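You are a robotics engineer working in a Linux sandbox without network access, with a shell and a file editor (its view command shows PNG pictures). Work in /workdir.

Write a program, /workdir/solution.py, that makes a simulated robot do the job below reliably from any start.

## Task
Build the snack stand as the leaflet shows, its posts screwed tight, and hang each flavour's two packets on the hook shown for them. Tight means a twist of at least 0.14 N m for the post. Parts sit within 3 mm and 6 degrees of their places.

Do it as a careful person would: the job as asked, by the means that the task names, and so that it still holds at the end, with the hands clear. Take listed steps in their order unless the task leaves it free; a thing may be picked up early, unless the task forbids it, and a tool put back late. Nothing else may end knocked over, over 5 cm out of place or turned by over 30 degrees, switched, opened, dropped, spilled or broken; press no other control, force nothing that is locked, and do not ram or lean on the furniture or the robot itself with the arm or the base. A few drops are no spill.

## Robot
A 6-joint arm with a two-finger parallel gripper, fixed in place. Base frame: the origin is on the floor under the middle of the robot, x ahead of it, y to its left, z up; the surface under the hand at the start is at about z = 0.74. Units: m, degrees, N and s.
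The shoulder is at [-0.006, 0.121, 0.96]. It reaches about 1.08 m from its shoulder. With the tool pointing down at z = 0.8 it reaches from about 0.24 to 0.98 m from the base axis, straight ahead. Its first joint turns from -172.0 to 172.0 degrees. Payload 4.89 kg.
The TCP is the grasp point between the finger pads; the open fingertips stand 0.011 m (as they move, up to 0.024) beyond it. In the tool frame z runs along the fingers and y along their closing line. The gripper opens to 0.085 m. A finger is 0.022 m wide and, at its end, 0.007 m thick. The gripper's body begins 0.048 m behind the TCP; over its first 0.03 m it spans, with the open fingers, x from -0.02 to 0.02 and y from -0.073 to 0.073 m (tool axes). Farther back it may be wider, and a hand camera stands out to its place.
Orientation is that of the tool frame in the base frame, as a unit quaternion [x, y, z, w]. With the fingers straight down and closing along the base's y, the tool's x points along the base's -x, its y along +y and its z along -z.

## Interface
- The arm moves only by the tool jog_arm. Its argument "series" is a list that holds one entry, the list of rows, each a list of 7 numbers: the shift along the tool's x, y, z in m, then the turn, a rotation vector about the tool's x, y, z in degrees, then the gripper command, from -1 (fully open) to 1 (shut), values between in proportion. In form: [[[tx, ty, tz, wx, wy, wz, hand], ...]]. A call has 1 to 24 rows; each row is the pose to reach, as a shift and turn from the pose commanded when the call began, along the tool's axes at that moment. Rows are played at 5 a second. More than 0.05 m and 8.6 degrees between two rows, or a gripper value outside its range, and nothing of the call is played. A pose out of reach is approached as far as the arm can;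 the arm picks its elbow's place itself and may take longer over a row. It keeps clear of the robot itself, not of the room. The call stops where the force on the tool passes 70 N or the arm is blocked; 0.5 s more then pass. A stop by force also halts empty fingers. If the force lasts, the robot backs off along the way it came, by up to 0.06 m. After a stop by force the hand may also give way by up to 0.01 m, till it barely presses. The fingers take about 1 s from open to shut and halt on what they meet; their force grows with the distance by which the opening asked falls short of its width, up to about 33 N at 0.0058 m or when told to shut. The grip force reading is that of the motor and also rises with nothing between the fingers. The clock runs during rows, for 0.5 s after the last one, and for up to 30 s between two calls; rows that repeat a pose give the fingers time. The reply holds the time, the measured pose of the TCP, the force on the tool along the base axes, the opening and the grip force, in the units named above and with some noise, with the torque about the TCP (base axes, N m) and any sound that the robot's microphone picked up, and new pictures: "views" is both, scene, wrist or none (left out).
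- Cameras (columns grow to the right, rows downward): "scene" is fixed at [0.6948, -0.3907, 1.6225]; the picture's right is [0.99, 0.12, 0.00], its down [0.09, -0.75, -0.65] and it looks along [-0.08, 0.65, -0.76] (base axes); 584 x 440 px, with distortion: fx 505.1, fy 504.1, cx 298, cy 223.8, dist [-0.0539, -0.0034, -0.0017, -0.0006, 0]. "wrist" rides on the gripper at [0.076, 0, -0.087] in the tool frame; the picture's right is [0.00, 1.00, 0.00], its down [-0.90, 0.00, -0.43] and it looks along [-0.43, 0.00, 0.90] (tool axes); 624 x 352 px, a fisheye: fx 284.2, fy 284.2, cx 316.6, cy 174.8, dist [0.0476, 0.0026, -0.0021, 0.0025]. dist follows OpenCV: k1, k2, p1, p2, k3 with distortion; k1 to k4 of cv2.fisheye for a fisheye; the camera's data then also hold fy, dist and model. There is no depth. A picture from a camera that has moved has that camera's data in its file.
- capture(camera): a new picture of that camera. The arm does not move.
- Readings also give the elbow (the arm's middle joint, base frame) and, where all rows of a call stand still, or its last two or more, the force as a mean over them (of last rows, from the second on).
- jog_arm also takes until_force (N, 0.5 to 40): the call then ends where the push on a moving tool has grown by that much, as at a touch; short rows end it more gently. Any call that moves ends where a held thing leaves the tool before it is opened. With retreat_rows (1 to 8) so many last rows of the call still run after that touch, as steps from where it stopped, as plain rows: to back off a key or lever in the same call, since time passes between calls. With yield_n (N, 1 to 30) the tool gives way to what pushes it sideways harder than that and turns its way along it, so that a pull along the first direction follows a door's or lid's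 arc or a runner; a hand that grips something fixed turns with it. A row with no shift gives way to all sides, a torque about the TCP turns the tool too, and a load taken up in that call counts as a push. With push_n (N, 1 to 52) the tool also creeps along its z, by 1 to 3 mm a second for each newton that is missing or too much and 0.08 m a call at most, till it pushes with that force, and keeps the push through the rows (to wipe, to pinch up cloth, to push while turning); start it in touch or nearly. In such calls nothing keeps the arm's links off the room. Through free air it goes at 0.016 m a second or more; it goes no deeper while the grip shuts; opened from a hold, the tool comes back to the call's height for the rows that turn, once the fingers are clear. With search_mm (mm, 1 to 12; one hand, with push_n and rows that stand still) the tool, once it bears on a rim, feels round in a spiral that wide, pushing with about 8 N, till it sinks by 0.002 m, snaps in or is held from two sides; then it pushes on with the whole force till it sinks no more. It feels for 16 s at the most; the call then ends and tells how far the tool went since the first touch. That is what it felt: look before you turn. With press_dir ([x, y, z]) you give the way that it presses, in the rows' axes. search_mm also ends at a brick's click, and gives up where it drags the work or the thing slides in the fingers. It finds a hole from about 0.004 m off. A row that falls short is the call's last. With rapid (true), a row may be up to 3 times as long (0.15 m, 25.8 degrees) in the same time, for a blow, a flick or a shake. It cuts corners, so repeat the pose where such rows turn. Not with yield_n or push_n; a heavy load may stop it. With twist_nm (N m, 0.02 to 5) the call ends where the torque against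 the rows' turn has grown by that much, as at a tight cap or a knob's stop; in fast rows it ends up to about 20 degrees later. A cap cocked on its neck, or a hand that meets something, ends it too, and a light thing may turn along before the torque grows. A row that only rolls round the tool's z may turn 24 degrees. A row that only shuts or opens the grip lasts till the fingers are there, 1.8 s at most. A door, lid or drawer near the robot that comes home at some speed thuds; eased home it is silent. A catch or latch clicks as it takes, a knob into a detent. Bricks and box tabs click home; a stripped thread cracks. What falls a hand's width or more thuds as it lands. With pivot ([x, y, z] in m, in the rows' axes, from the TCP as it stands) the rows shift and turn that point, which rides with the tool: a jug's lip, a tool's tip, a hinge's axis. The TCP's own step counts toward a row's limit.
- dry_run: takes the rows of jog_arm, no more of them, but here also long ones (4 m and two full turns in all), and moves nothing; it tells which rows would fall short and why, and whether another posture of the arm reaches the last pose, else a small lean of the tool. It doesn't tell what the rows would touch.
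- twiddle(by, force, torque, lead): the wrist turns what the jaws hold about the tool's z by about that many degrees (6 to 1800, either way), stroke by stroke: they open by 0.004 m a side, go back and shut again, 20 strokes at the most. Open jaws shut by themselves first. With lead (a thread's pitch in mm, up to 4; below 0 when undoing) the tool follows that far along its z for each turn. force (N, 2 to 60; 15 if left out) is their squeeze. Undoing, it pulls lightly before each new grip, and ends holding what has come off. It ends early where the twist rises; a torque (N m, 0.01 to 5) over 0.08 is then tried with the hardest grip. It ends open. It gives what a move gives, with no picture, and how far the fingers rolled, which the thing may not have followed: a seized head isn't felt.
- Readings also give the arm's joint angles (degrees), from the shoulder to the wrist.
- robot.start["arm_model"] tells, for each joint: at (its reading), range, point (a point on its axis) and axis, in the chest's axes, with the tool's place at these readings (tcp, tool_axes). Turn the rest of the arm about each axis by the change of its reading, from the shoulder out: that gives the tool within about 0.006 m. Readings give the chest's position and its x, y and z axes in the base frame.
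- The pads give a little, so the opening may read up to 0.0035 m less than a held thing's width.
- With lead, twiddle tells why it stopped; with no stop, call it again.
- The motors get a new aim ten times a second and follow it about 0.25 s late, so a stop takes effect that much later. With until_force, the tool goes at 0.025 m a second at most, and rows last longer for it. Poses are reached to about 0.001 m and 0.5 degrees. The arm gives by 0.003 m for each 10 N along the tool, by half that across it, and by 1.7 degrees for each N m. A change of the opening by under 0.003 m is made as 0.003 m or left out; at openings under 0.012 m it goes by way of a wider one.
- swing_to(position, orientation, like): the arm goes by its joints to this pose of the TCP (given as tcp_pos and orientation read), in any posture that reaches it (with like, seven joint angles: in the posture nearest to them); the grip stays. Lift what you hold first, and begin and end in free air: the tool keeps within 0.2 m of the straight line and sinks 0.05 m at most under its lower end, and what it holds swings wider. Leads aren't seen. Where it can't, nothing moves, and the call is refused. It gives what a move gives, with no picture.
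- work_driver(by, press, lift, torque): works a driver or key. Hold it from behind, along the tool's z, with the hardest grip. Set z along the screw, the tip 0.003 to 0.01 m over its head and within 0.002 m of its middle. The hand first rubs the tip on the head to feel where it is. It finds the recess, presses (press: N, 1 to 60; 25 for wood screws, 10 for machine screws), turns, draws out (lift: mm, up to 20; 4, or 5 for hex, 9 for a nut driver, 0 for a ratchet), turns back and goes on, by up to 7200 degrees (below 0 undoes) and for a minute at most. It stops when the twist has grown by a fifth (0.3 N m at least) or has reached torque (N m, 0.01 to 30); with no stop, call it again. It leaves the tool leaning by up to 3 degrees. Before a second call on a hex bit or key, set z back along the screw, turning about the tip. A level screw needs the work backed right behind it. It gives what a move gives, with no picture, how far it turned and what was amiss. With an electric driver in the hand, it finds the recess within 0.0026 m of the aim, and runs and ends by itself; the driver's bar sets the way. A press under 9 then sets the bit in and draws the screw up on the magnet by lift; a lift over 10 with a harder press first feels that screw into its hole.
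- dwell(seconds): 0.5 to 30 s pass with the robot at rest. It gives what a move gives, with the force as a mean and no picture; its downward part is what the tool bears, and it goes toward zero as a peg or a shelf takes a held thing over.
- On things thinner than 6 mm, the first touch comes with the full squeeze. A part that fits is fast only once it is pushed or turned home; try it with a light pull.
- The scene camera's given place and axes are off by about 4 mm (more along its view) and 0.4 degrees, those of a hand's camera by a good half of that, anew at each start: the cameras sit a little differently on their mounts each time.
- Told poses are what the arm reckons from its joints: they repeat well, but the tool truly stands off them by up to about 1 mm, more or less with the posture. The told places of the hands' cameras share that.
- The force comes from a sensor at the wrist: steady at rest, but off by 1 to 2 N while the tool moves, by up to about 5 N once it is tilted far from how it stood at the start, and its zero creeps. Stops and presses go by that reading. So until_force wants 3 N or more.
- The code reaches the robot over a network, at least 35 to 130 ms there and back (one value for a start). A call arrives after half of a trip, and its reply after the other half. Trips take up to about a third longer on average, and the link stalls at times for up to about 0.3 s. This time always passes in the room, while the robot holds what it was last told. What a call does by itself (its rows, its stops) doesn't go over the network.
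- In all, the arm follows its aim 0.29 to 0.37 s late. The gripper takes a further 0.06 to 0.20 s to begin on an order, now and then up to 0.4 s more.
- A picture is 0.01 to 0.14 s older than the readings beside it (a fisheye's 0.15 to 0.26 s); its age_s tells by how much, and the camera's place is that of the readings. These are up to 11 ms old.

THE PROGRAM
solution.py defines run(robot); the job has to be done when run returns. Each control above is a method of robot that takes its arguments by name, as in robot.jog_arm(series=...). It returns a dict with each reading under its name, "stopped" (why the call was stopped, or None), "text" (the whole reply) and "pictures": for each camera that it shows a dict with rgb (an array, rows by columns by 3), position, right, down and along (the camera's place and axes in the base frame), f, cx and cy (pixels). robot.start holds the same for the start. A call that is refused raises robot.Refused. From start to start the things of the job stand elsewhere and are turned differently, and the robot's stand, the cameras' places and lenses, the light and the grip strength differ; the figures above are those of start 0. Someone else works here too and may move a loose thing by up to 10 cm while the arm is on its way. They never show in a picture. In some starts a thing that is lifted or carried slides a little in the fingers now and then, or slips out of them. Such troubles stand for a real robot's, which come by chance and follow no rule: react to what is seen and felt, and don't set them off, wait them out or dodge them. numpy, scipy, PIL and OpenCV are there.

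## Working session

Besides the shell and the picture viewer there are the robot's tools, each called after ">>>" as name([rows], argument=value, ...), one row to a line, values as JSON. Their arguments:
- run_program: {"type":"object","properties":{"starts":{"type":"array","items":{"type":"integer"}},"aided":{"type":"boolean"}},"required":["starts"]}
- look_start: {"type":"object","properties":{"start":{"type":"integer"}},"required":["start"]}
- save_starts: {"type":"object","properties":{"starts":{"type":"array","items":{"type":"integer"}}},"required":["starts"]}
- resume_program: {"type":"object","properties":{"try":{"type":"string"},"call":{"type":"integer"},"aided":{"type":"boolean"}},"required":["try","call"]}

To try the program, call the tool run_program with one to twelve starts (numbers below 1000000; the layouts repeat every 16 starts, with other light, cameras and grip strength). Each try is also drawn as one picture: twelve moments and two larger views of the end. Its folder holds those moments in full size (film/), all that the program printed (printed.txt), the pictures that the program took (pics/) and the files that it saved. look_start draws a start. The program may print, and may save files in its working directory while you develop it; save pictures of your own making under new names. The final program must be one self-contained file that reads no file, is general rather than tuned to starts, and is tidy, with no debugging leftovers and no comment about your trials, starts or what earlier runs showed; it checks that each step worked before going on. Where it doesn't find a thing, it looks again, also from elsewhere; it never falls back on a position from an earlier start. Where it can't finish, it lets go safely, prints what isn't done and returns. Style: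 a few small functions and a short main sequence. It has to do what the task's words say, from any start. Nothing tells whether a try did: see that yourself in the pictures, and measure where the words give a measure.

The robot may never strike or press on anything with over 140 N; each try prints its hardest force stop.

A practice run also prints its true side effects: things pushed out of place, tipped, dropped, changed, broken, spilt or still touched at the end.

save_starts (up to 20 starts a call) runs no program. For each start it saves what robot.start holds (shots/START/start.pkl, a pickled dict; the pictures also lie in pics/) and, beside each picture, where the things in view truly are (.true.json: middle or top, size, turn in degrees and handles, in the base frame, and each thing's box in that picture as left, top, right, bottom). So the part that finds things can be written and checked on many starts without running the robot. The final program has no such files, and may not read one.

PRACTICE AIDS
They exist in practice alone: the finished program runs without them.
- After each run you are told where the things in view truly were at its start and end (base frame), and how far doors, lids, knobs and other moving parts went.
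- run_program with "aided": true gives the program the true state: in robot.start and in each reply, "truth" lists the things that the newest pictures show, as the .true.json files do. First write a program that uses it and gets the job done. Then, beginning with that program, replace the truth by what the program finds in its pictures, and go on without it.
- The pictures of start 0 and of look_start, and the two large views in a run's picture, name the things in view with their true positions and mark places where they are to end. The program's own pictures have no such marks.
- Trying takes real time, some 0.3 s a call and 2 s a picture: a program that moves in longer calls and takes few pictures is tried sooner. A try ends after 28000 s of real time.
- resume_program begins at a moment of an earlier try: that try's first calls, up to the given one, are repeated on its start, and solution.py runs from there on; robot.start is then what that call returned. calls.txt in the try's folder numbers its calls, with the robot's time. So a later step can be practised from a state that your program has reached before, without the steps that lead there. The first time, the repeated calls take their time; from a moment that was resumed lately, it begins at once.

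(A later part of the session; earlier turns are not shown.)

```bash
cd /workdir && cat src/f_plan.py src/g_bench.py
```

```text
# ---------------------------------------------------------------- planning

# The camera, the housing opposite it and the wrist, in the tool's frame.
BULK = [box(None, (30, 97), (-16, 16), (-122, -76)), box(None, (-58, -30), (-25, 25), (-135, -74)),
        rod(None, (0, 0, -72), (0, 0, -300), 84)]
MARGINS = {"leaflet": 20, "rail": 0.2, **dict.fromkeys((*FLAT, "sign"), 0.5)}
ROAM = 0.38  # the hand strays no farther from the way to the foot or a board: walls may be near
ROUGH = 20  # a grasp that costs this much only serves to set a thing down another way


@lru_cache(None)
def hand_corners(opening):
    return np.concatenate([part.corners for part in hand_parts(opening) + BULK])


class Grasp:
    """A way to hold a thing: the fingertips go bite millimetres past a point on it, turned and tilted."""

    def __init__(self, kind, point, yaw, tilt, width, bite, cost, roll=0):
        self.kind, self.width, self.cost = kind, width, cost
        self.closing = width - 7.5 if kind in FLAVOURS and width > 6 else 0
        self.opening, self.release = width + (10 if width > 50 else 16), max(width + 8, 14)
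        tip = fingertip(self.closing or width)
        self.tool = shift(*point) @ turn("z", yaw) @ turn("y", tilt) @ DOWN @ turn("z", roll) @ shift(z=bite - tip)
        if kind in FLAVOURS and abs(unit(carry(self.tool, EYE) - HOLE * MM * UP)[1]) < 0.4:
            self.cost += ROUGH  # seen edge on, the hole cannot be measured

    @cached_property
    def back(self):
        """The step back along the fingers that takes them clear of the thing."""
        points = Thing(self.kind, inverse(self.tool)).skin() / MM
        return shift(z=points[abs(points[:, 0]) < 14, 2].min() - fingertip(self.opening) - 14)

    @cached_property
    def clean(self):
        """Whether the hand touches the thing only with its pads."""
        thing, parts = Thing(self.kind, inverse(self.tool)), hand_parts(self.width + 2) + BULK
        hand = Thing("hand", pose(), parts)
        return min(hand.distances(thing.skin()).min(), thing.distances(hand_corners(self.width + 2)).min()) > 0.3


def packet_grasps(kind):
    from_top = [Grasp(kind, (0, y, 96), yaw, tilt, 58, 8, abs(tilt) / 10 + abs(y) / 10)
                for y, yaw, tilt in grid((0, -3, 3), (90, 270), (0, -15, 15, -30, 30, -45, 45))]
    by_seal = [Grasp(kind, (0, 0, 98), yaw, tilt, 2, 8, 10 + abs(tilt) / 10)
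               for yaw, tilt in grid((0, 180), (0, -20, 20, -40, 40))]
    from_face = []
    leans = (-70, -53, -47, -40, -25, 0, 20, 30, 40, 50, 60, 70)
    for z, yaw, side, lean, depth in grid((7, 14, 28, 45, 62, 76), (90, 270), (-1, 1), leans, (7, 4)):
        sine, cosine = np.sin(np.radians(lean)), np.cos(np.radians(lean))
        bite = (depth - 11 * abs(sine)) / cosine  # the pads' leading corners go that deep past the middle
        point = (0, 0, z + bite * sine - 11 * cosine * np.sign(lean))
        from_face.append(Grasp(kind, point, yaw, side * (90 - lean), 58, bite, 12 - depth + abs(z - 45) / 15))
    return from_top + by_seal + from_face


# For things that have fallen over, as (points, yaws, tilts, width, bites, rolls).
# The rail is stood up by its middle pips, the sign by a socket.
ALL_ROUND = range(-165, 181, 15)
PINCHES = {
    "post": [([(0, 0, 122)], range(0, 360, 30), (-90, -55, -45, 45, 55, 90), 25, (3, 5, 9), 0)],
    "hook": [(grid(0, 0, (10, 14)), (0, 180), range(-90, 91, 15), 5, (-2, -0.5, 2, 4, 7), 0),
             (grid(0, (0, -3), (-6, 0)), (90, 270), ALL_ROUND, 18, (-2, 1, 4, 7), 0)],
    "rail": [([(0, -y * 5.1, 30.2)], 90 * y, 62, 29, 0, 0) for y in (-1, 1)]
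    + [(grid((-40, 40), 0, 10), 90, (-90, 90), 20, 5, (-90, 90))],
    "sign": [(grid(ENDS, 0, 5.6), (90, 270), 62, 17, (1, 2.5), 0),
             (grid((-50, 0, 50), 0, 46.5), 90, (-90, 90), 53, 1, (-90, 90))],
    **dict.fromkeys(FLAVOURS, [(grid((-12, 12), 0, 32), (0, 180), ALL_ROUND, 17, (6, 12), 0)]),
}


@lru_cache(None)
def grasps(kind):
    rough = [Grasp(kind, point, yaw, tilt, width, bite, ROUGH + (12 - bite) / 3, roll)
             for points, yaws, tilts, width, bites, rolls in PINCHES[kind] for point in points
             for yaw, tilt, bite, roll in grid(yaws, tilts, bites, rolls)]
    if kind == "post":
        usual = [Grasp(kind, (0, 0, 122), yaw, tilt, 25, 13, abs(tilt) / 10)
                 for yaw, tilt in grid(range(0, 360, 30), (0, -10, 10, -20, 20, -30, 30, -45, 45))]
    elif kind == "hook":
        usual = [Grasp(kind, (0, 0, 10), yaw, tilt, 18 if yaw % 180 else 5, 4, abs(tilt) / 10 + yaw % 180 / 60)
                 for yaw, tilt in grid((0, 90, 180, 270), (0, -15, 15))]
    elif kind in ("rail", "sign"):
        height, width, bite = (10, 6, 5) if kind == "rail" else (58, 4, 12)
        usual = [Grasp(kind, (x if yaw else -x, 0, height), yaw, tilt, width, bite, abs(tilt) / 10 + (50 - x) / 25)
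                 for x, yaw, tilt in grid((50, 0, -50), (0, 180), (0, -15, 15, -30, 30))]
    else:
        usual = packet_grasps(kind)
    return usual + [grasp for grasp in rough if grasp.clean]


class Goal:
    """Where a thing is to go: its poses on the way in, from a look at a distance to its rest, on a base."""

    def __init__(self, way, base=None, seat=None, cost=0):
        self.way, self.base, self.seat, self.cost = way, base, seat, cost

    def poses(self):
        return [self.base.pose @ step for step in self.way] if self.base else self.way


class Room:
    """Tells where the hand and the wrist may go among the things."""

    def __init__(self, stand, others, ceiling):
        self.stand, self.others, self.things, self.ceiling = stand, others, stand + others, ceiling
        self.margins = [-1 if thing.kind in FLAVOURS and thing in stand else MARGINS.get(thing.kind, 1.5)
                        for thing in self.things]
        self.skins = [thing.skin() for thing in self.things]
        self.bounds = [(skin.min(0) - 0.06, skin.max(0) + 0.06) for skin in self.skins]
        self.ways = np.concatenate([np.linspace((0, 0), thing.pose[:2, 3], 8)
                                    for thing in self.things if thing.kind in FLAT])

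    def stray(self, points):
        return np.linalg.norm(points[:, None, :2] - self.ways, axis=2).min(1).max()

    def reaches(self, point):
        return self.stray(point[None]) < ROAM - 0.06 and np.hypot(*point[:2]) > 0.35

    def allows(self, tool, opening, apart_from=None):
        posture, corners = Posture(tool), carry(tool, hand_corners(opening))
        wrist = np.r_[posture.wrist, (posture.wrist[1:] + posture.wrist[:-1]) / 2]
        hand, both = Thing("hand", tool, hand_parts(opening) + BULK), np.r_[corners, wrist]
        if (not posture.possible or corners[:, 2].min() < TABLE or wrist[:, 2].min() < TABLE + 0.07
                or self.stray(corners) > ROAM or self.stray(wrist) > ROAM - 0.05):
            return False
        for thing, margin, skin, (low, high) in zip(self.things, self.margins, self.skins, self.bounds):
            if thing is not apart_from and (both.max(0) > low).all() and (both.min(0) < high).all():
                gaps = (hand.distances(skin).min(), thing.distances(corners).min(),
                        np.linalg.norm(skin[:, None] - wrist, axis=2).min() / MM - 60)
                if min(gaps) < margin:
                    return False
        return True

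    def allows_leaving(self, tool, grasp, opening, apart_from=None):
        """Whether the open hand can draw back from this pose and rise."""
        way = [tool, tool @ twist(untwist(grasp.back) / 2), tool @ grasp.back]
        return (all(self.allows(step, opening, apart_from) for step in way)
                and all(self.allows(step, opening, apart_from)
                        for step in ascent(way[-1], hand_corners(opening), self.ceiling)[1:]))

    def allows_taking(self, thing, grasp):
        tool, closed = thing.pose @ grasp.tool, round(grasp.closing or grasp.width)
        return (all(self.allows(shift(z=z) @ tool, closed, thing) for z in (0, 30))
                and self.allows_leaving(tool, grasp, grasp.opening))

    def allows_putting(self, thing, grasp, goal, held):
        """held is the tool's pose in the thing's frame."""
        tools = [step @ held for step in goal.poses()]
        swept = np.concatenate([Thing(thing.kind, step).skin() for step in goal.poses()[:2]])
        return (all(Posture(tool).possible for tool in tools)
                and all(other.distances(swept).min() > 3 for other in self.others if other is not thing)
                and all(self.allows(tool, round(grasp.closing or grasp.width), thing) for tool in tools[::-1])
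                and self.allows_leaving(tools[-1], grasp, grasp.release, thing))

    def allows_righting(self, thing, goal):
        """Whether a thing laid down there could next be taken so as to be stood up."""
        laid = Thing(thing.kind, goal.poses()[-1])
        room = Room(self.stand, [laid if other is thing else other for other in self.others], self.ceiling)
        steep = STEEP if thing.kind in ("rail", "sign") else -0.6
        return any(grasp.tool[2, 2] < steep and room.allows_taking(laid, grasp) for grasp in grasps(thing.kind))

    def plan(self, choices):
        """The cheapest thing, grasp and goal that work together, out of (thing, goals) pairs."""
        options = []
        for thing, goals in choices:
            ends = [(goal, goal.poses()[-1]) for goal in goals]
            for grasp in grasps(thing.kind):
                taking = Posture(thing.pose @ grasp.tool)
                for goal, end in ends if taking.possible else ():
                    if end[2] @ grasp.tool[:, 2] < STEEP and not (goal.seat and grasp.cost >= ROUGH):
                        putting = Posture(end @ grasp.tool)
                        strain = taking.strain + putting.strain + abs(taking.roll - putting.roll) / 1000
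                        options += [(grasp.cost + goal.cost + strain, thing, grasp, goal)] * putting.possible
        allows_taking, allows_righting = lru_cache(None)(self.allows_taking), lru_cache(None)(self.allows_righting)
        for _, thing, grasp, goal in sorted(options, key=lambda option: option[0]):
            if (allows_taking(thing, grasp) and self.allows_putting(thing, grasp, goal, grasp.tool)
                    and (goal.poses()[-1][2, 2] > 0.9 or allows_righting(thing, goal))):
                return thing, grasp, goal
        return None


# ---------------------------------------------------------------- keeping track of the things

COUNTS = {**dict.fromkeys(FIXTURES, 1), "post": 2, "rail": 1, "sign": 1, "hook": 3, **dict.fromkeys(FLAVOURS, 2)}
# Where the camera looks from, as (yaw, pitch, distance): on a tour, round a place, and close to one thing.
TOUR = {"hook board": [(-20, 0, 0.37), (40, -10, 0.35)],
        "foot": [(110, 0, 0.36), (10, 20, 0.4), (0, -15, 0.33), (-110, 0, 0.36)],
        "packet board": [(-90, 0, 0.42), (-30, 10, 0.42), (30, 0, 0.42), (90, 0, 0.42)]}
ROUND = [(-100, 0, 0.38), (-45, 15, 0.38), (0, -15, 0.38), (45, 15, 0.38), (100, 0, 0.38)]
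CLOSE = [(120, 5, 0.26), (40, 10, 0.26), (0, -20, 0.23), (-40, 10, 0.26), (-120, 5, 0.26)]
# How things may be set down on the table, as (cost, turn): upright, or lying on the way there.
# The raised sign leaves space for the fingers that hold it by a socket.
PARKED = {
    "post": [(0, shift())],
    "rail": [(0, shift()), (10, turn("x", 90)), (10, turn("x", -90))],
    "sign": [(0, shift()), (5, shift(z=5.5)), (10, turn("x", 97)), (10, turn("x", -97))],
    "hook": [(0, turn("x", 7)), (10, turn("x", -90)), (10, turn("y", 90)), (10, turn("y", -90))],
    **dict.fromkeys(FLAVOURS, [(0, shift())] + [(10, turn("x", side) @ shift(z=-54)) for side in (-90, 90)]),
}


class Bench:
    """The things on the table as last seen, and the hand that moves among them."""

    def __init__(self, robot):
        self.arm, self.lens = Arm(robot), Lens()
        self.stand, self.others = [], []  # the stand begins with its foot
        self.table = None  # a chart of the whole table
        self.target = None  # the thing that was handled or inspected last
        self.grasp = self.hold = None  # hold is the tool's pose in the target's frame while it is held

    @property
    def things(self):
        return self.stand + self.others

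    def missing(self):
        counts = {kind: count - sum(thing.kind == kind for thing in self.things) for kind, count in COUNTS.items()}
        return {kind: count for kind, count in counts.items() if count > 0}

    def forget(self, thing):
        self.others = [other for other in self.others if other is not thing]

    def ceiling(self):
        """The height above which everything but the leaflet is cleared."""
        crowned = any(thing.kind == "sign" and thing.point()[2] > TABLE + 0.1 for thing in self.things)
        return TABLE + (0.26 if crowned else 0.205)

    def room(self, *more, without=()):
        return Room(self.stand, [thing for thing in (*self.others, *more) if thing not in without], self.ceiling())

    def load(self):
        """Points of the hand and of what it holds, in the tool's frame."""
        held = [carry(inverse(self.hold), part.corners) for part in self.target.parts] if self.arm.carried else []
        return np.concatenate([hand_corners(self.arm.opening), *held])

    def rise(self):
        self.arm.follow(ascent(self.arm.aim, self.load(), self.ceiling()), stride=30)

    def travel(self, tool, opening=None, descend=True):
        """Goes up, across above everything, and down to the pose."""
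        self.rise()
        self.arm.opening = opening or self.arm.opening
        load, height = self.load(), self.ceiling()
        down = ascent(lifted(tool, load, 0), load, height)[::-1]
        self.arm.follow([lifted(step, load, height) for step in crossing(self.arm.aim, down[0])])
        if descend:
            self.arm.follow(down, stride=30)

    def look(self):
        return View(self.arm.picture(), self.lens)

    def view(self, point, yaw, pitch, distance, room=None):
        """A picture of a point, toward the bearing yaw as far as there is space; from low down only in a room."""
        aside, corners, space = (yaw - bearing(point) + 180) % 360 - 180, hand_corners(WIDE), self.stand and self.room()
        inward = (self.stand[0].point() - point) * (1, 1, 0) if space else 0
        for pull, share in grid((0, 0.15, 0.3, 0.6, 1), (1, 0.75, 0.5, 0.25, 0)):
            tool = turn("z", bearing(point) + share * aside) @ DOWN @ turn("y", -pitch)
            tool[:3, 3] = point + pull * inward - tool[:3, :3] @ (EYE + distance * SIGHT)
            tool = lifted(rolled(tool, np.clip(Posture(tool).roll, -150, 150)), corners, TABLE + 0.13)
            way = ascent(tool, corners, self.ceiling())
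            if not space or space.allows(way[-1], WIDE):
                break
        self.travel(tool, WIDE, descend=room and all(room.allows(step, WIDE) for step in way))
        return self.look()

    def views(self, point, stations, turned=0, room=None):
        return [self.view(point, bearing(point) + yaw + turned, *rest, room) for yaw, *rest in stations]

    def tour(self, turned=0):
        return [view for kind, stations in TOUR.items() for thing in self.things if thing.kind == kind
                for view in self.views(thing.point(z=25), stations, turned)]

    def chart(self, views, centre, half):
        return Chart(views, centre, half, [thing for thing in self.things if thing.kind not in FLAT])

    def survey(self):
        """Finds the foot and the boards from high up, then everything from nearer by."""
        views = []
        for radius, pitch, yaws in ((0.75, 5, (60, 20, -20)), (0.62, -10, (-35, 0, 35, 68))):
            self.stand = []
            views += [self.view(carry(turn("z", yaw), np.array([radius, 0, TABLE])), yaw, pitch, 0.58) for yaw in yaws]
            self.lens.balance(views)
            chart = Chart(views, (0.3, 0), 1.0)
            self.stand = find("foot", 1, chart, [])
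            self.others = [thing for kind in BOARDS for thing in find(kind, 1, chart, self.stand)]
            if len(self.things) == 3:
                break
        if not self.stand:
            raise Trouble("the foot is nowhere to be seen")
        views = self.tour()
        self.lens.balance(views)
        calibrate(self.lens, self.stand[0], views)
        self.others, self.target, self.table = [], self.stand[0], Chart(views, self.stand[0].point(), 0.62)
        for kind, count in COUNTS.items():
            self.others += find(kind, count, self.table, self.things)
        self.locate_stand(self.table)
        if self.missing():
            self.search(self.chart(views, self.stand[0].point(), 0.62))

    def search(self, chart):
        """Looks closely at what in a chart may be the missing things, and adopts the likeliest."""
        for kind, count in self.missing().items():
            if kind in FIXTURES:
                self.others += find(kind, count, Chart(chart.views, self.stand[0].point(), 0.7), self.things)
                continue
            trials = []
            for guess in find_anyhow(kind, count + 2, chart, self.things):
                if sum(share > SURE for share, _ in trials) < count and self.room().reaches(guess.centre()):
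                    views = self.views(guess.centre(), CLOSE, room=self.room(guess))
                    near = self.chart(views, guess.centre(), np.ptp(guess.skin(), axis=0).max() / 2 + 0.06)
                    known = self.things + [thing for share, thing in trials if share > SURE]
                    trials += [(thing.share, thing) for thing in find_anyhow(kind, 1, near, known)]
            self.others += best_of(trials, count, self.things)

    def move_stand(self, place):
        step = place @ inverse(self.stand[0].pose)
        for thing in self.stand:
            thing.pose = step @ thing.pose

    def align_stand(self, views, spreads=(3, 3, 0, 0, 0, 1)):
        """Corrects the stand's place by its foot, posts and rail, and tells what share of them was found."""
        frame = [thing for thing in self.stand if thing.kind in ("foot", "post", "rail")]
        twins = [Thing(thing.kind, thing.pose) for thing in frame]
        share = measure(twins, views, [thing for thing in self.things if thing not in frame], spreads)
        if share > GONE:
            self.move_stand(twins[0].pose)
        return share

    def locate_stand(self, chart):
        """Sets the stand, with all that is on it, where and which way round it fits best."""
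        known, trials = self.stand[0].pose, []
        for place in [known] + [foot.pose for _, foot in itertools.islice(guesses(chart, "foot"), 1)]:
            for yaw in (0, 180):
                self.move_stand(place @ turn("z", yaw))
                trials.append((np.nan_to_num(self.align_stand(chart.views, LEVEL)), self.stand[0].pose))
        share, place = max(trials, key=lambda trial: trial[0])
        self.move_stand(place if share > GONE else known)
        if not share > GONE:
            raise Trouble("the stand is nowhere to be seen")

    def is_gone(self, thing, views):
        """Whether the views should show the thing where it was, and do not; follows it if it was only nudged."""
        scene, twin = [other for other in self.things[1:] if other is not thing], Thing(thing.kind, thing.pose)
        share = measure([Thing(thing.kind, thing.pose)], views, scene, (1, 1, 1, 1, 1, 1), reaches=(3, 2))
        nudged = fit(twin, views, scene, LEVEL if thing.kind in FIXTURES else LOOSE) > max(share + 0.1, 0.6)
        if nudged and not overlaps(twin, [other for other in scene if other.kind == thing.kind]):
            thing.pose = twin.pose
            return False
        return share < GONE

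    def review(self, place=None, turned=0):
        """Looks round a place, or over the whole table, for whatever is no longer where it was."""
        if place is None:
            centre, half, views = self.stand[0].point(), 0.62, self.tour(turned)
        else:
            centre, half = np.r_[place[:2], TABLE + 0.02], 0.3
            views = self.views(centre, ROUND, turned)
        if np.linalg.norm(self.stand[0].point() - centre) < 0.25:
            self.locate_stand(Chart(views, self.stand[0].point(), 0.3))
        self.others = [thing for thing in self.others if not self.is_gone(thing, views)]
        self.search(self.chart(views, centre, half))

    def parkings(self, thing, shunned=()):
        """Goals on the bare table, well within reach and away from the stand and the shunned things."""
        chart = self.table
        bare = (cv2.blur(chart.level("table", 0), (5, 5)) > 130).astype(np.uint8)
        for other in self.things:
            if other is not thing:
                cells = cv2.convexHull(((other.skin() - chart.origin)[:, 1::-1] / chart.CELL).astype(np.int32))
                cv2.fillConvexPoly(bare, cells, 0)
                cv2.polylines(bare, [cells], True, 0, 40 if other.kind == "foot" or other in shunned else 1)
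        gaps = cv2.distanceTransform(bare, cv2.DIST_L2, 5) * chart.CELL
        spots = chart.origin + np.argwhere(gaps[::6, ::6, None] > 0.03) * 6 * chart.CELL
        spots = spots[abs(np.linalg.norm(spots[:, :2], axis=1) - 0.66) < 0.17]
        goals = []
        for (cost, rest), yaw in itertools.product(PARKED[thing.kind], range(0, 360, 30)):
            turned = turn("z", yaw) @ shift(z=-(Thing(thing.kind, pose()).skin() @ rest[2, :3]).min() / MM) @ rest
            cells = (spots[:, None] + Thing(thing.kind, turned).skin()[::7] - chart.origin)[..., :2] / chart.CELL
            room = gaps[tuple(np.clip(cells.astype(int), 0, chart.size - 1).T)].min(0)
            costs = np.linalg.norm(spots - self.stand[0].point(), axis=1) - 10 * np.minimum(room, 0.05) + 0.5
            goals += [Goal([pose(spots[i] + z * MM * UP) @ turned for z in (50, 8, 0)], cost=cost + costs[i])
                      for i in np.argsort(costs)[:37:12] if room[i] > 0.02]
        return goals
```

```bash
cd /workdir && cat src/h_hand.py src/i_job.py
```

```text
# ---------------------------------------------------------------- handling

# Offsets in millimetres to try in turn, when setting a thing on from above and when threading a packet.
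NUDGES = [(0, 0), (0, 1), (0, -1), (1.5, 0), (-1.5, 0), (1.5, 2), (-1.5, -2), (-1.5, 2), (1.5, -2)]
THREADINGS = [(0, 0, 0), (0, 0, -2.5), (0, 0, 2.5), (2.5, 0, -1), (-2.5, 0, -1), (0, 0, -5)]
SWINGS = (0, -15, 15, -35, 35, -55, 55, -75, 75, -100, 100)  # degrees that a packet may have swung in the fingers
# How far from its place a thing may be, in millimetres, and yet be on its way in rather than caught.
SLACK = {"post": 5.5, "rail": 29, "sign": 10.5, "hook": 8.5, **dict.fromkeys(FLAVOURS, 10)}


def reach_for(bench, thing, grasp):
    """Brings the open fingers round a thing, after seeing that it is still there."""
    arm, twin = bench.arm, Thing(thing.kind, thing.pose)
    bench.target, bench.grasp = thing, grasp
    bench.travel(thing.pose @ grasp.tool @ grasp.back, grasp.opening)
    views, scene = [bench.look()], [other for other in bench.things[1:] if other is not thing]
    if thing in bench.stand:
        if bench.align_stand(views, LEVEL) < GONE:
            raise Trouble("the stand is not where it was")
    elif measure([twin], views, scene, (8, 8, 0.3, 0.5, 0.5, 8)) > (GONE / 2 if thing.share > SURE else GONE):
        thing.pose = twin.pose
    else:
        bench.forget(thing)
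        raise Trouble(f"the {thing.kind} is not where it was")
    thing.set_on_table()
    tool = thing.pose @ grasp.tool
    arm.settle(tool @ grasp.back)
    if arm.follow([tool], stride=4, until_force=4):
        if gap(arm.tool, tool) > 2:
            let_go(bench, grasp.opening)
            raise Trouble(f"the fingers met something at the {thing.kind}")
        arm.follow([shift(z=1.5) @ arm.aim])


def let_go(bench, opening):
    """Opens the fingers and draws them back."""
    bench.hold = None
    bench.arm.grip(opening)
    bench.arm.follow([bench.arm.aim @ bench.grasp.back], stride=10)


def take(bench, thing, grasp):
    arm = bench.arm
    reach_for(bench, thing, grasp)
    x, _, z = carry(inverse(thing.pose @ grasp.tool), arm.tool[:3, 3]) / MM
    arm.grip(grasp.closing)
    if not arm.grips(grasp.width):
        let_go(bench, grasp.opening)
        bench.forget(thing)
        raise Trouble(f"the fingers did not close on the {thing.kind}")
    bench.hold, thing.share = grasp.tool @ shift(x, 0, z), 0
    if arm.follow([shift(z=30) @ arm.aim], stride=4, until_force=15):
        raise Trouble(f"the {thing.kind} is caught")
    arm.carried = grasp.width


def measure_held(bench, view):
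    """Sees how far the thing has slid down between the pads, and how far it has swung."""
    thing, tool, soft = bench.target, view.hand.pose, bench.grasp.closing > 0
    frame = tool @ turn("y", np.degrees(np.arctan2(-tool[2, 0], -tool[2, 2]))) @ shift(z=15)
    spreads = (0.5, 0.3, 4, 0.5, 8, 2) if soft else (0.3, 0.3, 3, 0.3, 2 if bench.grasp.cost >= ROUGH else 0.2, 0.1)
    scene, trials = [other for other in bench.things if other is not thing], []
    held = inverse(frame) @ tool @ inverse(bench.hold)
    for slide, swing in grid((0, 4, 8), SWINGS) if soft else grid((0, 4), 0):
        twin = Thing(thing.kind, frame @ shift(z=slide) @ turn("y", swing) @ held)
        share = np.nan_to_num(measure([twin], [view], scene, spreads, frame))
        trials.append((share - slide / 60 - min(abs(swing), 35) / 250, twin.pose))
    share, where = max(trials, key=lambda trial: trial[0])
    if share > GONE / 2:
        bench.hold = inverse(where) @ tool
    thing.pose = tool @ inverse(bench.hold)


def take_aim(bench, goal):
    """Measures the held thing and its goal in one picture."""
    view = bench.look()
    measure_held(bench, view)
    swung = angle(bench.hold[:3, 2], bench.grasp.tool[:3, 2]) > 10
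    if swung and not bench.room().allows_putting(bench.target, bench.grasp, goal, bench.hold):
        raise Trouble(f"the {bench.target.kind} has swung in the fingers")
    if goal.base and bench.align_stand([view]) < GONE / 2:
        raise Trouble("the stand is not where it was")
    if goal.base and goal.base.kind == "hook":
        measure([goal.base], [view], bench.things, (0.5, 0.3, 0.3, 0.5, 0.3, 3), goal.base.pose)


def shortfall(bench, goal):
    """How far the held thing is from its rest, in millimetres along the goal's axes."""
    return carry(inverse(goal.poses()[-1]), (bench.arm.tool @ inverse(bench.hold))[:3, 3]) / MM


def touch_down(bench, goal):
    bench.arm.follow([shift(z=-4 - shortfall(bench, goal)[2]) @ bench.arm.aim], stride=2.5, until_force=4)


def saddle(bench, goal):
    """Rubs a hook across the rail till its legs slip over, then along it till it drops between the pips."""
    along, across, _ = goal.poses()[-1][:3, :3].T * MM
    for sweep, height in [(2.5 * across, SLACK["hook"])] * 3 + [(4 * along, 2)]:
        if height < shortfall(bench, goal)[2] < (30 if height > 2 else SLACK["hook"]):
            bench.arm.rub(sweep)
            touch_down(bench, goal)


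def has_gone_in(bench, goal):
    """Looks whether the held thing is as good as in its place."""
    thing, rest = bench.target, goal.poses()[-1]
    measure_held(bench, bench.look())
    mark = shift(z=HOLE if thing.kind in FLAVOURS else 0)
    return gap(thing.pose @ mark, rest @ mark) < SLACK[thing.kind] and angle(thing.pose[:3, 2], rest[:3, 2]) < 20


def put(bench, goal):
    """Feels the held thing into its place, trying again a little aside if it catches, and lets go."""
    arm, thing = bench.arm, bench.target
    hanging = goal.base and thing.kind in FLAVOURS
    force = 15 if goal.base and thing.kind in ("rail", "sign") else 4  # on two pins, pushing on sets a thing straight
    bench.travel(goal.poses()[0] @ bench.hold)
    for nudge in THREADINGS if hanging else NUDGES:
        take_aim(bench, goal)
        way = [step @ shift(*nudge) @ bench.hold for step in goal.poses()]
        arm.settle(way[1])
        arm.follow(way[2:] if hanging else [shift(z=-4) @ way[-1]], stride=2.5, until_force=force)
        if goal.base and thing.kind == "hook":
            saddle(bench, goal)
        if not goal.base or has_gone_in(bench, goal):
            break
        arm.follow([step for step in way[::-1] if gap(step, way[-1]) > gap(arm.tool, way[-1])], stride=6)
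    else:
        raise Trouble(f"the {thing.kind} does not go in")
    thing.pose = goal.poses()[-1]
    thing.set_on_table(within=8)
    let_go(bench, bench.grasp.release)


def set_down(bench):
    """Lowers whatever is in the fingers till it bears, and lets go."""
    arm = bench.arm
    arm.grip(bench.grasp.closing)
    if arm.grips(max(arm.width, 2)):
        depth = carry(arm.aim, hand_corners(round(arm.width)))[:, 2].min() - TABLE
        with contextlib.suppress(Trouble):
            arm.follow([pose(-depth * UP) @ arm.aim], stride=4, until_force=3)
    bench.target.pose = arm.tool @ inverse(bench.hold)
    bench.forget(bench.target)
    let_go(bench, bench.grasp.opening)


def empty_hand(bench):
    """Parks what is still safely held, or else lets go where the hand is."""
    arm, thing = bench.arm, bench.target
    if arm.carried and arm.grips(arm.carried):
        room, goals = bench.room(), sorted(bench.parkings(thing), key=lambda goal: goal.cost)
        goal = next((goal for goal in goals if room.allows_putting(thing, bench.grasp, goal, bench.hold)), None)
        if goal:
            put(bench, goal)
    if bench.hold is not None:
        set_down(bench)


# ---------------------------------------------------------------- the stand

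RAIL = shift(0, 37.5, 139)  # the rail's place on the foot
STRADDLE = 26  # the opening for pushing a packet along a wire
HUNG = 0.42  # the share of its outline that a packet on a wire has to show


class Seat:
    """A place for one thing, which comes down through the given heights and rests on the seats below."""

    def __init__(self, name, kind, place=None, heights=(), below=()):
        self.name, self.kind, self.place, self.heights, self.below = name, kind, place, heights, below
        self.thing, self.done = None, False

    def goals(self, bench):
        yaws = {"post": range(0, 360, 30), "hook": [0]}.get(self.kind, (0, 180))
        return [Goal([self.place @ shift(z=z) @ turn("z", yaw) for z in self.heights], bench.stand[0], self)
                for yaw in yaws]

    def sittings(self, bench):
        """The poses that a thing may have here: a load tips the rail forward on its pins."""
        return [bench.stand[0].pose @ RAIL @ turn("x", lean) @ inverse(RAIL) @ self.place for lean in (0, 3, 6)]

    def holds(self, bench, thing):
        offsets = [carry(inverse(sitting), thing.point()) / MM for sitting in self.sittings(bench)]
        return angle(thing.pose[:3, 2], UP) < 10 and any((abs(offset) < (3.5, 3, 2.7)).all() for offset in offsets)

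    def shows(self, bench, views):
        """Measures the seat's thing in these views and tells whether it sits well."""
        thing, sittings = self.thing, self.sittings(bench)
        scene, twins = [other for other in bench.things if other is not thing], [Thing(self.kind, s) for s in sittings]
        shares = [np.nan_to_num(measure([twin], views, scene, (4, 4, 4, 4, 4, 4))) for twin in twins]
        if max(shares) < GONE:
            return False
        thing.pose = twins[np.argmax(shares - 0.03 * np.arange(len(shares)))].pose
        seated = self.holds(bench, thing)
        if seated and self.kind != "hook":
            thing.pose = min(sittings, key=lambda sitting: gap(sitting, thing.pose))
        return seated

    def inspect(self, bench):
        """Sees from both sides, a hook also from above, and if need be from two more, whether the thing sits well."""
        bench.target, facing, views = self.thing, bearing(bench.stand[0].pose[:3, 1]), []
        for stations in ([(-45, 10), *[(0, -22)] * (self.kind == "hook"), (45, 10)], [(65, 22), (-65, 22)]):
            views += [bench.view(self.thing.centre(), facing + yaw, pitch, 0.25) for yaw, pitch in stations]
            share = bench.align_stand(views)
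            if self.shows(bench, views):
                return True
        if share < GONE / 2:
            raise Trouble("the stand is not where it was")
        return False

    def verify(self, bench):
        if not self.inspect(bench):
            self.vacate(bench)
            raise Trouble(f"the {self.name} is not in its place")

    def mount(self, bench, thing):
        bench.forget(thing)
        bench.stand.append(thing)
        self.thing = thing

    def vacate(self, bench):
        bench.stand.remove(self.thing)
        bench.others.append(self.thing)
        self.thing, self.done = None, False

    def prepare(self, bench):
        """What is to be done before a thing is brought."""

    def finish(self, bench):
        """What is left to do once the thing is in."""


class Stud(Seat):
    """A post's place; the post stands 5 mm higher till it is screwed down."""

    def sittings(self, bench):
        return [bench.stand[0].pose @ self.place @ shift(z=z) for z in (0, 5)]

    def finish(self, bench):
        post, room = self.thing, bench.room()
        upright = [grasp for grasp in grasps("post") if grasp.cost == 0 and room.allows_taking(post, grasp)]
        if not upright:
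            raise Trouble(f"the {self.name} is out of reach")
        reach_for(bench, post, min(upright, key=lambda grasp: abs(Posture(post.pose @ grasp.tool).roll + 40)))
        tight = any(bench.arm.tighten() for _ in range(5))
        let_go(bench, bench.grasp.opening)
        if not (tight and self.inspect(bench) and gap(post.pose, self.sittings(bench)[0]) < 1):
            raise Trouble(f"the {self.name} is not screwed down tight")


class Wire(Seat):
    """A packet's place on a hook, in front of an inner packet or else next to the rail."""

    def __init__(self, name, kind, hook, inner=None):
        super().__init__(name, kind, below=[inner or hook])
        self.hook, self.inner = hook, inner

    def hole(self, packet):
        """Where a packet's hole is: aside of the wire, out along it, and above where it would hang."""
        return carry(inverse(self.hook.thing.pose), packet.point(z=HOLE)) / MM * (1, -1, 1) + (0, 0, 14.5)

    def home(self):
        """How far out the packet should end; the nearer to the rail, the less its weight tips it."""
        return min(self.hole(self.inner.thing)[1] + 18.5, 54) if self.inner else 9.5

    def goals(self, bench):
        goals = []
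        for spare, yaw in grid((0, 10), (0, 180)):
            out = max(self.home(), 22) + spare
            way = [(110, 6.3), (92, 6.3), (80, 6.3), (68, 3.5), (out, 3.5), (out, 1)]
            goals.append(Goal([shift(0, -y, z - 14.5 - HOLE) @ turn("z", yaw) for y, z in way],
                              self.hook.thing, self, spare / 2))
        return goals

    def holds(self, bench, thing):
        return (abs(self.hole(thing) - (0, 45, 0)) < (8, 45, 8)).all() and angle(thing.pose[:3, 2], UP) < 25

    def shows(self, bench, views):
        """Counts the packets along the wire."""
        packets = [seat.thing for seat in (self.inner, self) if seat]
        scene, found = [thing for thing in bench.things if thing not in packets], []
        for _ in packets:
            trials = []
            for out in range(10, 81, 7):
                frame = pose(self.hook.thing.point(0, -out, -14.5), bench.stand[0].pose[:3, :3])
                twin = Thing(self.kind, frame @ shift(z=-HOLE))
                share = measure([twin], views, scene + found, (1.5, 5, 1.5, 5, 4, 8), frame)
                if share > HUNG and self.holds(bench, twin) and all(gap(twin.pose, t.pose) > 11 for t in found):
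                    trials.append((share, twin))
            if not trials:
                return False
            found.append(max(trials, key=lambda trial: trial[0])[1])
        for packet, twin in zip(packets, sorted(found, key=lambda twin: self.hole(twin)[1])):
            packet.pose = twin.pose
        return True

    def vacate(self, bench):
        bench.stand.remove(self.thing)
        self.thing, self.done = None, False

    def prepare(self, bench):
        """Measures the hook afresh, as each packet tips it a little."""
        if self.inner:
            self.hook.inspect(bench)
        else:
            self.hook.verify(bench)

    def finish(self, bench):
        """Slides the packet home with the sides of the fingers, which straddle the wire."""
        out, home, room = self.hole(self.thing)[1], self.home(), bench.room()
        ways = [[self.hook.thing.pose @ shift(0, -12 - y, z + fingertip(STRADDLE)) @ turn("z", yaw) @ DOWN
                 for y, z in ((out + 8, 25), (out + 8, -20), (home, -20))] for yaw in (90, 270)]
        ways = [way for way in ways if all(room.allows(tool, STRADDLE, self.thing) for tool in way)]
        if ways and out > home + 3.5:
            way = min(ways, key=lambda way: Posture(way[0]).strain)
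            bench.travel(way[0], STRADDLE)
            bench.arm.follow(way[1:], stride=3, until_force=4)
            bench.arm.follow(way[1::-1], stride=6)
            self.verify(bench)


def leaflet_steps():
    """The seats, step by step as the leaflet shows them."""
    posts = [Stud(f"{side} post", "post", shift(x, 37.5, 9), (45, 17, 5)) for side, x in zip(("left", "right"), ENDS)]
    rail = Seat("rail", "rail", RAIL, (55, 41, 0), posts)
    hooks = [Seat(f"hook for the {colour} packets", "hook", RAIL @ shift(x, 0, 20), (40, 26, 0), [rail])
             for colour, x in zip(FLAVOURS, SEATS)]
    first = [Wire(f"first {colour} packet", colour, hook) for colour, hook in zip(FLAVOURS, hooks)]
    second = [Wire(f"second {inner.kind} packet", inner.kind, inner.hook, inner) for inner in first]
    sign = Seat("sign", "sign", RAIL @ shift(z=20), (35, 21, 0), [rail])
    return [posts[:1], posts[1:], [rail], hooks, first, second, [sign]]


# ---------------------------------------------------------------- the job

PATIENCE = 24  # rounds without gain before giving up


def neighbours(bench, things, reach):
    """The loose things that lie within so many millimetres of these, the nearest first."""
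    gaps = {other: min(thing.distances(other.skin()).min() for thing in things)
            for other in bench.others if other.kind in PARKED and other not in things}
    return sorted((other for other in gaps if gaps[other] < reach), key=gaps.get)


def clear_away(bench, things, shunned=()):
    return bench.room().plan([(thing, bench.parkings(thing, shunned)) for thing in things])


def choose(bench, seats):
    """The next move toward filling the seats: straight there or by way of the table, clearing the way if need be."""
    direct = [(thing, seat.goals(bench)) for seat in seats for thing in bench.others if thing.kind == seat.kind]
    wanted = list(dict.fromkeys(thing for thing, _ in direct))
    near = neighbours(bench, wanted + bench.stand[:1], 45)
    for detour in (False, True):
        choices = [(thing, bench.parkings(thing)) for thing in wanted] if detour else direct
        for group in [[]] + [[other] for other in near] + [near] * (len(near) > 1):
            plan = bench.room(without=group).plan(choices)
            if plan := clear_away(bench, group, wanted) if plan and group else plan:
                return plan
    return None


def move(bench, thing, grasp, goal):
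    if goal.seat:
        goal.seat.prepare(bench)
    take(bench, thing, grasp)
    put(bench, goal)
    if goal.seat:
        goal.seat.mount(bench, thing)
        goal.seat.verify(bench)


def advance(bench, seats):
    """Does the next thing for the open seats of a step; tells whether there was anything that could be done."""
    for seat in seats:
        for thing in bench.others:
            if not seat.thing and thing.kind == seat.kind and thing.share and seat.holds(bench, thing):
                seat.mount(bench, thing)
        if seat.thing:
            seat.finish(bench)
            seat.done = True
            return True
    litter = [thing for thing in neighbours(bench, bench.stand[:1], 20) if thing.kind in FLAVOURS]
    plan = seats[0].kind == "post" and clear_away(bench, litter) or choose(bench, seats)
    if plan:
        move(bench, *plan)
    return bool(plan)


def recheck(bench, seats):
    """Makes sure of the things that could have come off: those with nothing on them that are not screwed on."""
    for seat in seats[::-1]:
        carries = any(other.thing and seat in other.below for other in seats)
        if seat.thing and not carries and not (seat.kind == "post" and seat.done):
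            seat.verify(bench)


def recover(bench, seats):
    """Empties the hand, looks round where the trouble was, and checks the stand."""
    place = bench.target.centre() if bench.hold is None else bench.arm.tool[:3, 3]
    empty_hand(bench)
    bench.review(place)
    recheck(bench, seats)


def build(bench, steps):
    """Works through the steps till all is seen to be in place, or nothing has been gained for long."""
    seats, turns = sum(steps, []), itertools.cycle((35, 75, -30))
    most, patience, troubled = 0, PATIENCE, False
    while patience > 0:
        try:
            if troubled:
                recover(bench, seats)
            troubled = False
            step = next(filter(None, ([seat for seat in step if not seat.done] for step in steps)), None)
            if not step:
                return recheck(bench, seats)
            if not advance(bench, step):
                patience -= 5
                bench.review(turned=next(turns))
        except (Trouble, ValueError) as trouble:
            print("Looking again:", trouble)
            troubled = True
        done = sum(seat.done for seat in seats)
        most, patience = max(most, done), PATIENCE if done > most else patience - 1
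    raise Trouble("no more headway")


def withdraw(bench):
    """Lets go of whatever is held and lifts the hand clear."""
    for action in (empty_hand, empty_hand, Bench.rise):
        with contextlib.suppress(Trouble, ValueError):
            action(bench)


def run(robot):
    bench, steps = Bench(robot), leaflet_steps()
    try:
        bench.survey()
        build(bench, steps)
        print("The stand is built and filled.")
    except (Trouble, ValueError, robot.Refused) as trouble:
        left = [seat.name for seats in steps for seat in seats if not seat.done]
        print(f"Stopped: {trouble}. Not done: {', '.join(left) or 'the last check'}.")
    withdraw(bench)
```

```bash
cd /workdir && cat dev/shim.py dev/fake.py; cat tmp/lg.sh
```

```text
# ================================================================ DEV SHIM (never in the final file)
import sys as _sys, time as _time, pickle as _pickle, traceback as _tb, os as _os
_sys.path.insert(0, '/workdir/dev')
import data as _data
np.set_printoptions(suppress=True, linewidth=220, precision=2)
_G = globals(); _S = dict(n=0, t=0, truth=[], known={}, records=[], log=None, replies={}, last=None)

def log(*a):
    print(f"[{_S['n']:3d} {_S['t']:4.0f}s cpu{_time.process_time():4.0f}]", *a, file=_S['log'], flush=True)

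class _Robot:
    def __init__(s, robot): s._r = robot; s.start = robot.start; s.Refused = robot.Refused
    def __getattr__(s, name):
        def call(**kw):
            r = getattr(s._r, name)(**kw); _S['n'] += 1; _S['t'] = r['time_s']; r['n'] = _S['n']; _S['last'] = r
            if r.get('pictures'):
                _S['replies'][_S['n']] = {k: r[k] for k in ('tcp_pos', 'orientation', 'gripper_width', 'gripper_force', 'time_s')}
                if r.get('truth'):
                    _S['replies'][_S['n']]['truth'] = r['truth']
            if r['stopped'] or name == 'twiddle' or 'sound' in r['text'] or 'heard' in r['text']:
                skip = ('joint angles', 'elbow', 'joints allow', 'chest', 'truth', 'pictures', 'orientation', 'time_s')
                log('  ', name, '|', ' | '.join(l[:150] for l in r['text'].split('\n') if not l.startswith(skip)))
            return r
        return call

def _truth_error(thing, view):
    T = _S['replies'].get(view.n, {}).get('truth')
    if not T: return ''
    e = _data.nearest(_G, thing, [_data.from_truth(_G, t) for t in T if t['name'] in _data.KIND])
    return f'err {e[2]} {e[1]:.1f}deg' if e[1] < 999 else ''

_view_init = View.__init__
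def _vi(self, reply, lens): _view_init(self, reply, lens); self.n = reply.get('n', 0)
View.__init__ = _vi

_measure = measure
def measure(group, views, scene, spreads, frame=None, reaches=(6, 4, 2, 2)):
    before = group[0].pose; f = pose(group[0].centre()) if frame is None else frame
    share = _measure(group, views, scene, spreads, frame, reaches)
    who = _sys._getframe(1).f_code.co_name
    if who == 'measure_held' or who == 'shows' and group[0].kind in FLAVOURS: return share
    if who == 'align_stand': who = _sys._getframe(2).f_code.co_name
    if who == '<listcomp>': who = 'shows'
    if who != 'fit' or reaches == (3, 2) and _sys._getframe(2).f_code.co_name == 'find':
        step = untwist(inverse(f) @ group[0].pose @ inverse(before) @ f)
        log(f'    {who} {group[0].kind}x{len(group)} v{[v.n for v in views] if len(views) < 4 else len(views)} share {share:.2f} step {step}', _truth_error(group[0], views[-1]), group[0].centre().round(3).tolist() if who == 'fit' else '')
    if who not in ('fit', 'is_gone'):
        _S['records'].append(dict(who=who, views=[v.n for v in views], seat=views[0].lens.seat, grey=views[0].lens.grey, share=share, before=before, spreads=spreads,
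                                  group=[(t.kind, t.pose) for t in group], scene=[(t.kind, t.pose) for t in scene if t not in group]))
    return share

def _wrap(owner, name, text, after=None):
    old = owner[name] if isinstance(owner, dict) else getattr(owner, name)
    def new(*a, **k):
        if text: log(name, text(*a, **k))
        r = old(*a, **k)
        if after: after(r, *a, **k)
        return r
    owner.__setitem__(name, new) if isinstance(owner, dict) else setattr(owner, name, new)

def _about(t): return f'{t.kind}@{t.centre().round(3).tolist()} up{angle(t.pose[:3, 2], UP):.0f}'
_wrap(_G, 'take', lambda b, t, g: f'{_about(t)} cost {g.cost:.1f} lean {angle(-UP, (t.pose @ g.tool)[:3, 2]):.0f} roll {Posture(t.pose @ g.tool).roll:.0f}',
      lambda r, b, t, g: log('   lifted width', b.arm.width, 'force', b.arm.reply['gripper_force'], b.arm.reply['contact_force']))
_wrap(_G, 'put', lambda b, g: f'{g.seat.name if g.seat else "park"} {g.poses()[-1][:3, 3].round(3).tolist()} up{angle(g.poses()[-1][:3, 2], UP):.0f} lean {angle(-UP, (g.poses()[-1] @ b.hold)[:3, 2]):.0f}')
_wrap(_G, 'empty_hand', lambda b: f'carried {b.arm.carried} hold {b.hold is not None}')
_wrap(_G, 'set_down', lambda b: '')
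_wrap(Bench, 'review', lambda b, *a, **k: str((a, k)))
_wrap(_G, 'touch_down', None, lambda r, b, g: log('    touch_down', shortfall(b, g)))
_wrap(_G, 'saddle', lambda b, g: str(shortfall(b, g)))
_wrap(_G, 'find_anyhow', None, lambda r, k, n, c, kn: log('   find_anyhow', k, n, [v.n for v in c.views], [f'{_about(t)} {t.share:.2f} {_truth2(t, c.views)}' for t in r]))
def _truth2(thing, views):
    T = [t for v in views for t in _S['replies'].get(v.n, {}).get('truth', []) if _data.KIND.get(t['name']) == thing.kind]
    c = carry(thing.pose, np.array(_data.CENTRE[thing.kind]) * MM)
    t = min(T, key=lambda t: np.linalg.norm(c - t['centre']), default=None)
    return f"d{((c - t['centre']) / MM).round()} t{t['tilt']}" if t else ''
def print(*a, _p=print, **k):
    if 'file' not in k: log('PRINT', *a)
    _p(*a, **k)
_wrap(Stud, 'finish', lambda s, b: s.name)
_wrap(Wire, 'finish', lambda s, b: f'{s.name} out {s.hole(s.thing)} home {s.home():.1f}')
_wrap(_G, 'recheck', lambda b, s: '')
_wrap(_G, 'has_gone_in', None, lambda r, b, g: log('    has_gone_in', r, untwist(inverse(g.poses()[-1]) @ b.target.pose)))
_wrap(Seat, 'shows', None, lambda r, s, b, v: log('   shows', s.name, r, [x.n for x in v], untwist(inverse(s.sittings(b)[0]) @ s.thing.pose), _truth_error(s.thing, v[-1]), _truth2(s.thing, v)))
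_wrap(Wire, 'shows', None, lambda r, s, b, v: log('   shows', s.name, r, [x.n for x in v], [s.hole(q.thing) for q in (s.inner, s) if q], _truth2(s.thing, v)))
_wrap(Bench, 'search', lambda b, c: str(b.missing()), lambda r, b, c: log('   still missing', b.missing()))
_wrap(_G, 'calibrate', None, lambda r, lens, *a: log('seat', untwist(lens.seat), 'grey', lens.grey))
_mh = measure_held
def measure_held(b, view):
    before = b.hold; _mh(b, view); t = b.target
    log(f'    held {t.kind} v{view.n} step(tool)', untwist(inverse(b.hold) @ before), 'share %.2f' % _measure([Thing(t.kind, t.pose)], [view], [o for o in b.things if o is not t], (.1,) * 6, None, (2,)), _truth_error(t, view), _truth2(t, [view]))
    _S['records'].append(dict(who='held', views=[view.n], seat=view.lens.seat, grey=view.lens.grey, before=view.hand.pose @ inverse(before), group=[(t.kind, t.pose)], scene=[(o.kind, o.pose) for o in b.things if o is not t]))
_settle = Arm.settle
def _st(self, tool):
    n = _S['n']; _settle(self, tool); e = untwist(inverse(tool) @ self.tool); abs(e).max() > 1 and log('    settle left', e)
Arm.settle = _st

_run = run
def run(robot):
    _S['log'] = open('log.txt', 'w')
    try: _run(_Robot(robot))
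    except Exception: log(_tb.format_exc()); print(_tb.format_exc()[-600:])
    finally:
        log('end'); _pickle.dump((_S['records'], _S['replies']), open('records.pkl', 'wb'))
        print('calls', _S['n'], 'cpu', round(_time.process_time()))
"""kinematic dry test of planning and paths on the true layouts (no pictures)"""
import sys; sys.path.insert(0,'/workdir/dev')
from data import *
import time
g=loadsrc(); globals().update(g)
np.set_printoptions(suppress=True,linewidth=200,precision=3)
class Fake:
    class Refused(Exception): pass
    def __init__(s,T): s.T=T; s.w=85; s.t=0; s.calls=0; s.pics=0; s.start=s.reply(); s.worst={}; s.bench=None; s.hold=None
    def reply(s):
        return dict(tcp_pos=s.T[:3,3].copy(),orientation=Rotation.from_matrix(s.T[:3,:3]).as_quat(),gripper_width=s.w*MM,gripper_force=5,stopped=None,text='rose to the torque')
    def jog_arm(s,series,views,**kw):
        rows=np.array(series[0]); assert 1<=len(rows)<=24
        d=np.diff(np.r_[np.zeros((1,7)),rows],axis=0); assert np.linalg.norm(d[:,:3],axis=1).max()<=.05 and np.linalg.norm(d[:,3:6],axis=1).max()<=8.6,d
        T0=s.T; b=s.bench; s.w=(1-rows[-1,6])*42.5
        b.held=b.target if b.arm.carried else None
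        if b.held: s.w=max(s.w,b.grasp.width-4*(b.grasp.closing>0))
        elif s.hold and s.w<s.hold: s.w=s.hold-(2 if s.hold>10 else 0)
        for r in rows:
            P=T0@twist(np.r_[r[:3]*1000,r[3:6]])
            if 'until_force' in kw and b.held and s.goal and (P@inverse(b.hold))[2,3]<s.goal.poses()[-1][2,3]-.001: s.T=s.goal.poses()[-1]@b.hold; s.t+=3; return {**s.reply(),'stopped':TOUCHED}
            s.T=T0@twist(np.r_[r[:3]*1000,r[3:6]]); p=Posture(s.T)
            if p.stretch>.812 or abs(p.roll)>172: print('   REACH',p.stretch,p.roll,s.T[:3,3])
            if CHECK:
                hand=Thing('hand',s.T,hand_parts(round(s.w))+BULK); H=Thing(b.held.kind,s.T@inverse(b.hold)) if b.held else None
                for t in b.things:
                    if t is b.held or np.linalg.norm(t.centre()-s.T[:3,3])>.4: continue
                    sk=t.skin(); q=hand.distances(sk).min()
                    if not (s.hold and t is s.target): s.worst['hand-'+t.kind]=min(s.worst.get('hand-'+t.kind,99),q)
                    if H and 'until_force' not in kw and t not in b.stand: k=H.kind+'-'+t.kind; s.worst[k]=min(s.worst.get(k,99),H.distances(sk).min())
        s.t+=len(rows)*.2+.6; s.calls+=1; s.pics+=views!='none'
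        return s.reply()
    def twiddle(s,**kw): s.t+=110; s.w=36; return s.reply()
class V:
    def __init__(s,reply,lens): s.hand=Thing('hand',tool_pose(reply),[0])
g['View']=V; g['measure_held']=lambda b,v:setattr(b.target,'pose',v.hand.pose@inverse(b.hold)); g['measure']=lambda *a,**k:1.0
def _shows(s,b,v):
    if b.pushed is s: s.thing.pose=s.hook.thing.pose@shift(0,-s.home(),-107.5); b.pushed=None; OUT.append('(push)')
    return True
_fin=Wire.finish
def _finish(s,b):
    b.pushed=s; b.arm.robot.target=s.thing; _fin(s,b)
    if b.pushed and s.hole(s.thing)[1]>s.home()+6: OUT.append('(NOPUSH)')
    b.pushed=None
Wire.shows=_shows; Wire.finish=_finish; Bench.pushed=None; OUT=[]
def layout(k):
    T=truth(g,SURVEYS[k]); F=[t for t in T if t.kind=='foot'][0]; F.pose[2,3]=TABLE
    for t in T:
        if t.kind in FLAVOURS and t.pose[2,2]<.5:
            if F.distances(t.skin()).min()<-1.5 or t.skin()[:,2].min()<TABLE-.004:
                c=pose(t.centre()); yaw=pose(rotation=np.eye(3)); x=t.pose[:3,0]; tilt=angle(t.pose[:3,2],UP)-90
                alt=c@twist([0,0,0,*(x*0)])@inverse(c)@t.pose@shift(z=54)@turn('x',2*tilt*np.sign(t.pose[2,1]))@shift(z=-54)
                if F.distances(Thing(t.kind,alt).skin()).min()>F.distances(t.skin()).min(): t.pose=alt
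    for t in T:
        if t.kind in FLAVOURS: t.set_on_table()
    return F,[t for t in T if t is not F]
CHECK='check' in sys.argv
def play(k,F,others,quiet=False):
    m,corner=pickle.load(open(f'/workdir/tmp/table{k}.pkl','rb'))
    fake=Fake(shift(450,364,1003)@DOWN); out=OUT; out.clear()
    def survey(b):
        fake.bench=b; b.stand=[F]; b.target=F; b.others=others; b.tour(); b.table=Chart([],corner[:2]+.62,.62); b.table.levels['table',0]=m
    Bench.survey=survey; Bench.review=lambda b,*a,**k:print('   REVIEW',a,k)
    take0,put0=TAKE,PUT
    def take1(b,t,gr):
        fake.hold=gr.width; fake.target=t; out.append(f"{t.kind[:3]}[c{gr.cost:.1f} l{angle(-UP,(t.pose@gr.tool)[:3,2]):.0f}]"); take0(b,t,gr)
    def put1(b,goal):
        fake.goal=goal; P=goal.poses()[-1]; out.append(('>' if goal.seat else f'>PARK({P[0,3]:.2f},{P[1,3]:.2f},up{angle(P[:3,2],UP):.0f})')+' '); put0(b,goal)
    g['take'],g['put']=take1,put1
    t0=time.process_time(); run(fake)
    print(k,f'cpu {time.process_time()-t0:.0f} sim {fake.t:.0f} calls {fake.calls} pics {fake.pics}',''.join(out).replace('[c0.0 l0]',''),{k:round(float(v),1) for k,v in fake.worst.items() if v<3})
TAKE,PUT=take,put
if __name__=='__main__':
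    for k in range(int(sys.argv[1]),int(sys.argv[2])): play(k,*layout(k))
#!/bin/bash
# lg.sh run_start before after : compact log round each trouble
grep -v "is_gone\|locate_stand\|shows [a-z]*x1\|inspect footx\|settle left" runs/$1/log.txt | sed -E 's/ cpu *[0-9]+\]/]/; s/; the commanded pose.*//; s/\| ft_torque: [^|]*//; s/gripper_//g; s/contact_force/F/; s/ +/ /g' | grep -B$2 -A$3 "Looking again" | cut -c1-${4:-230}
```

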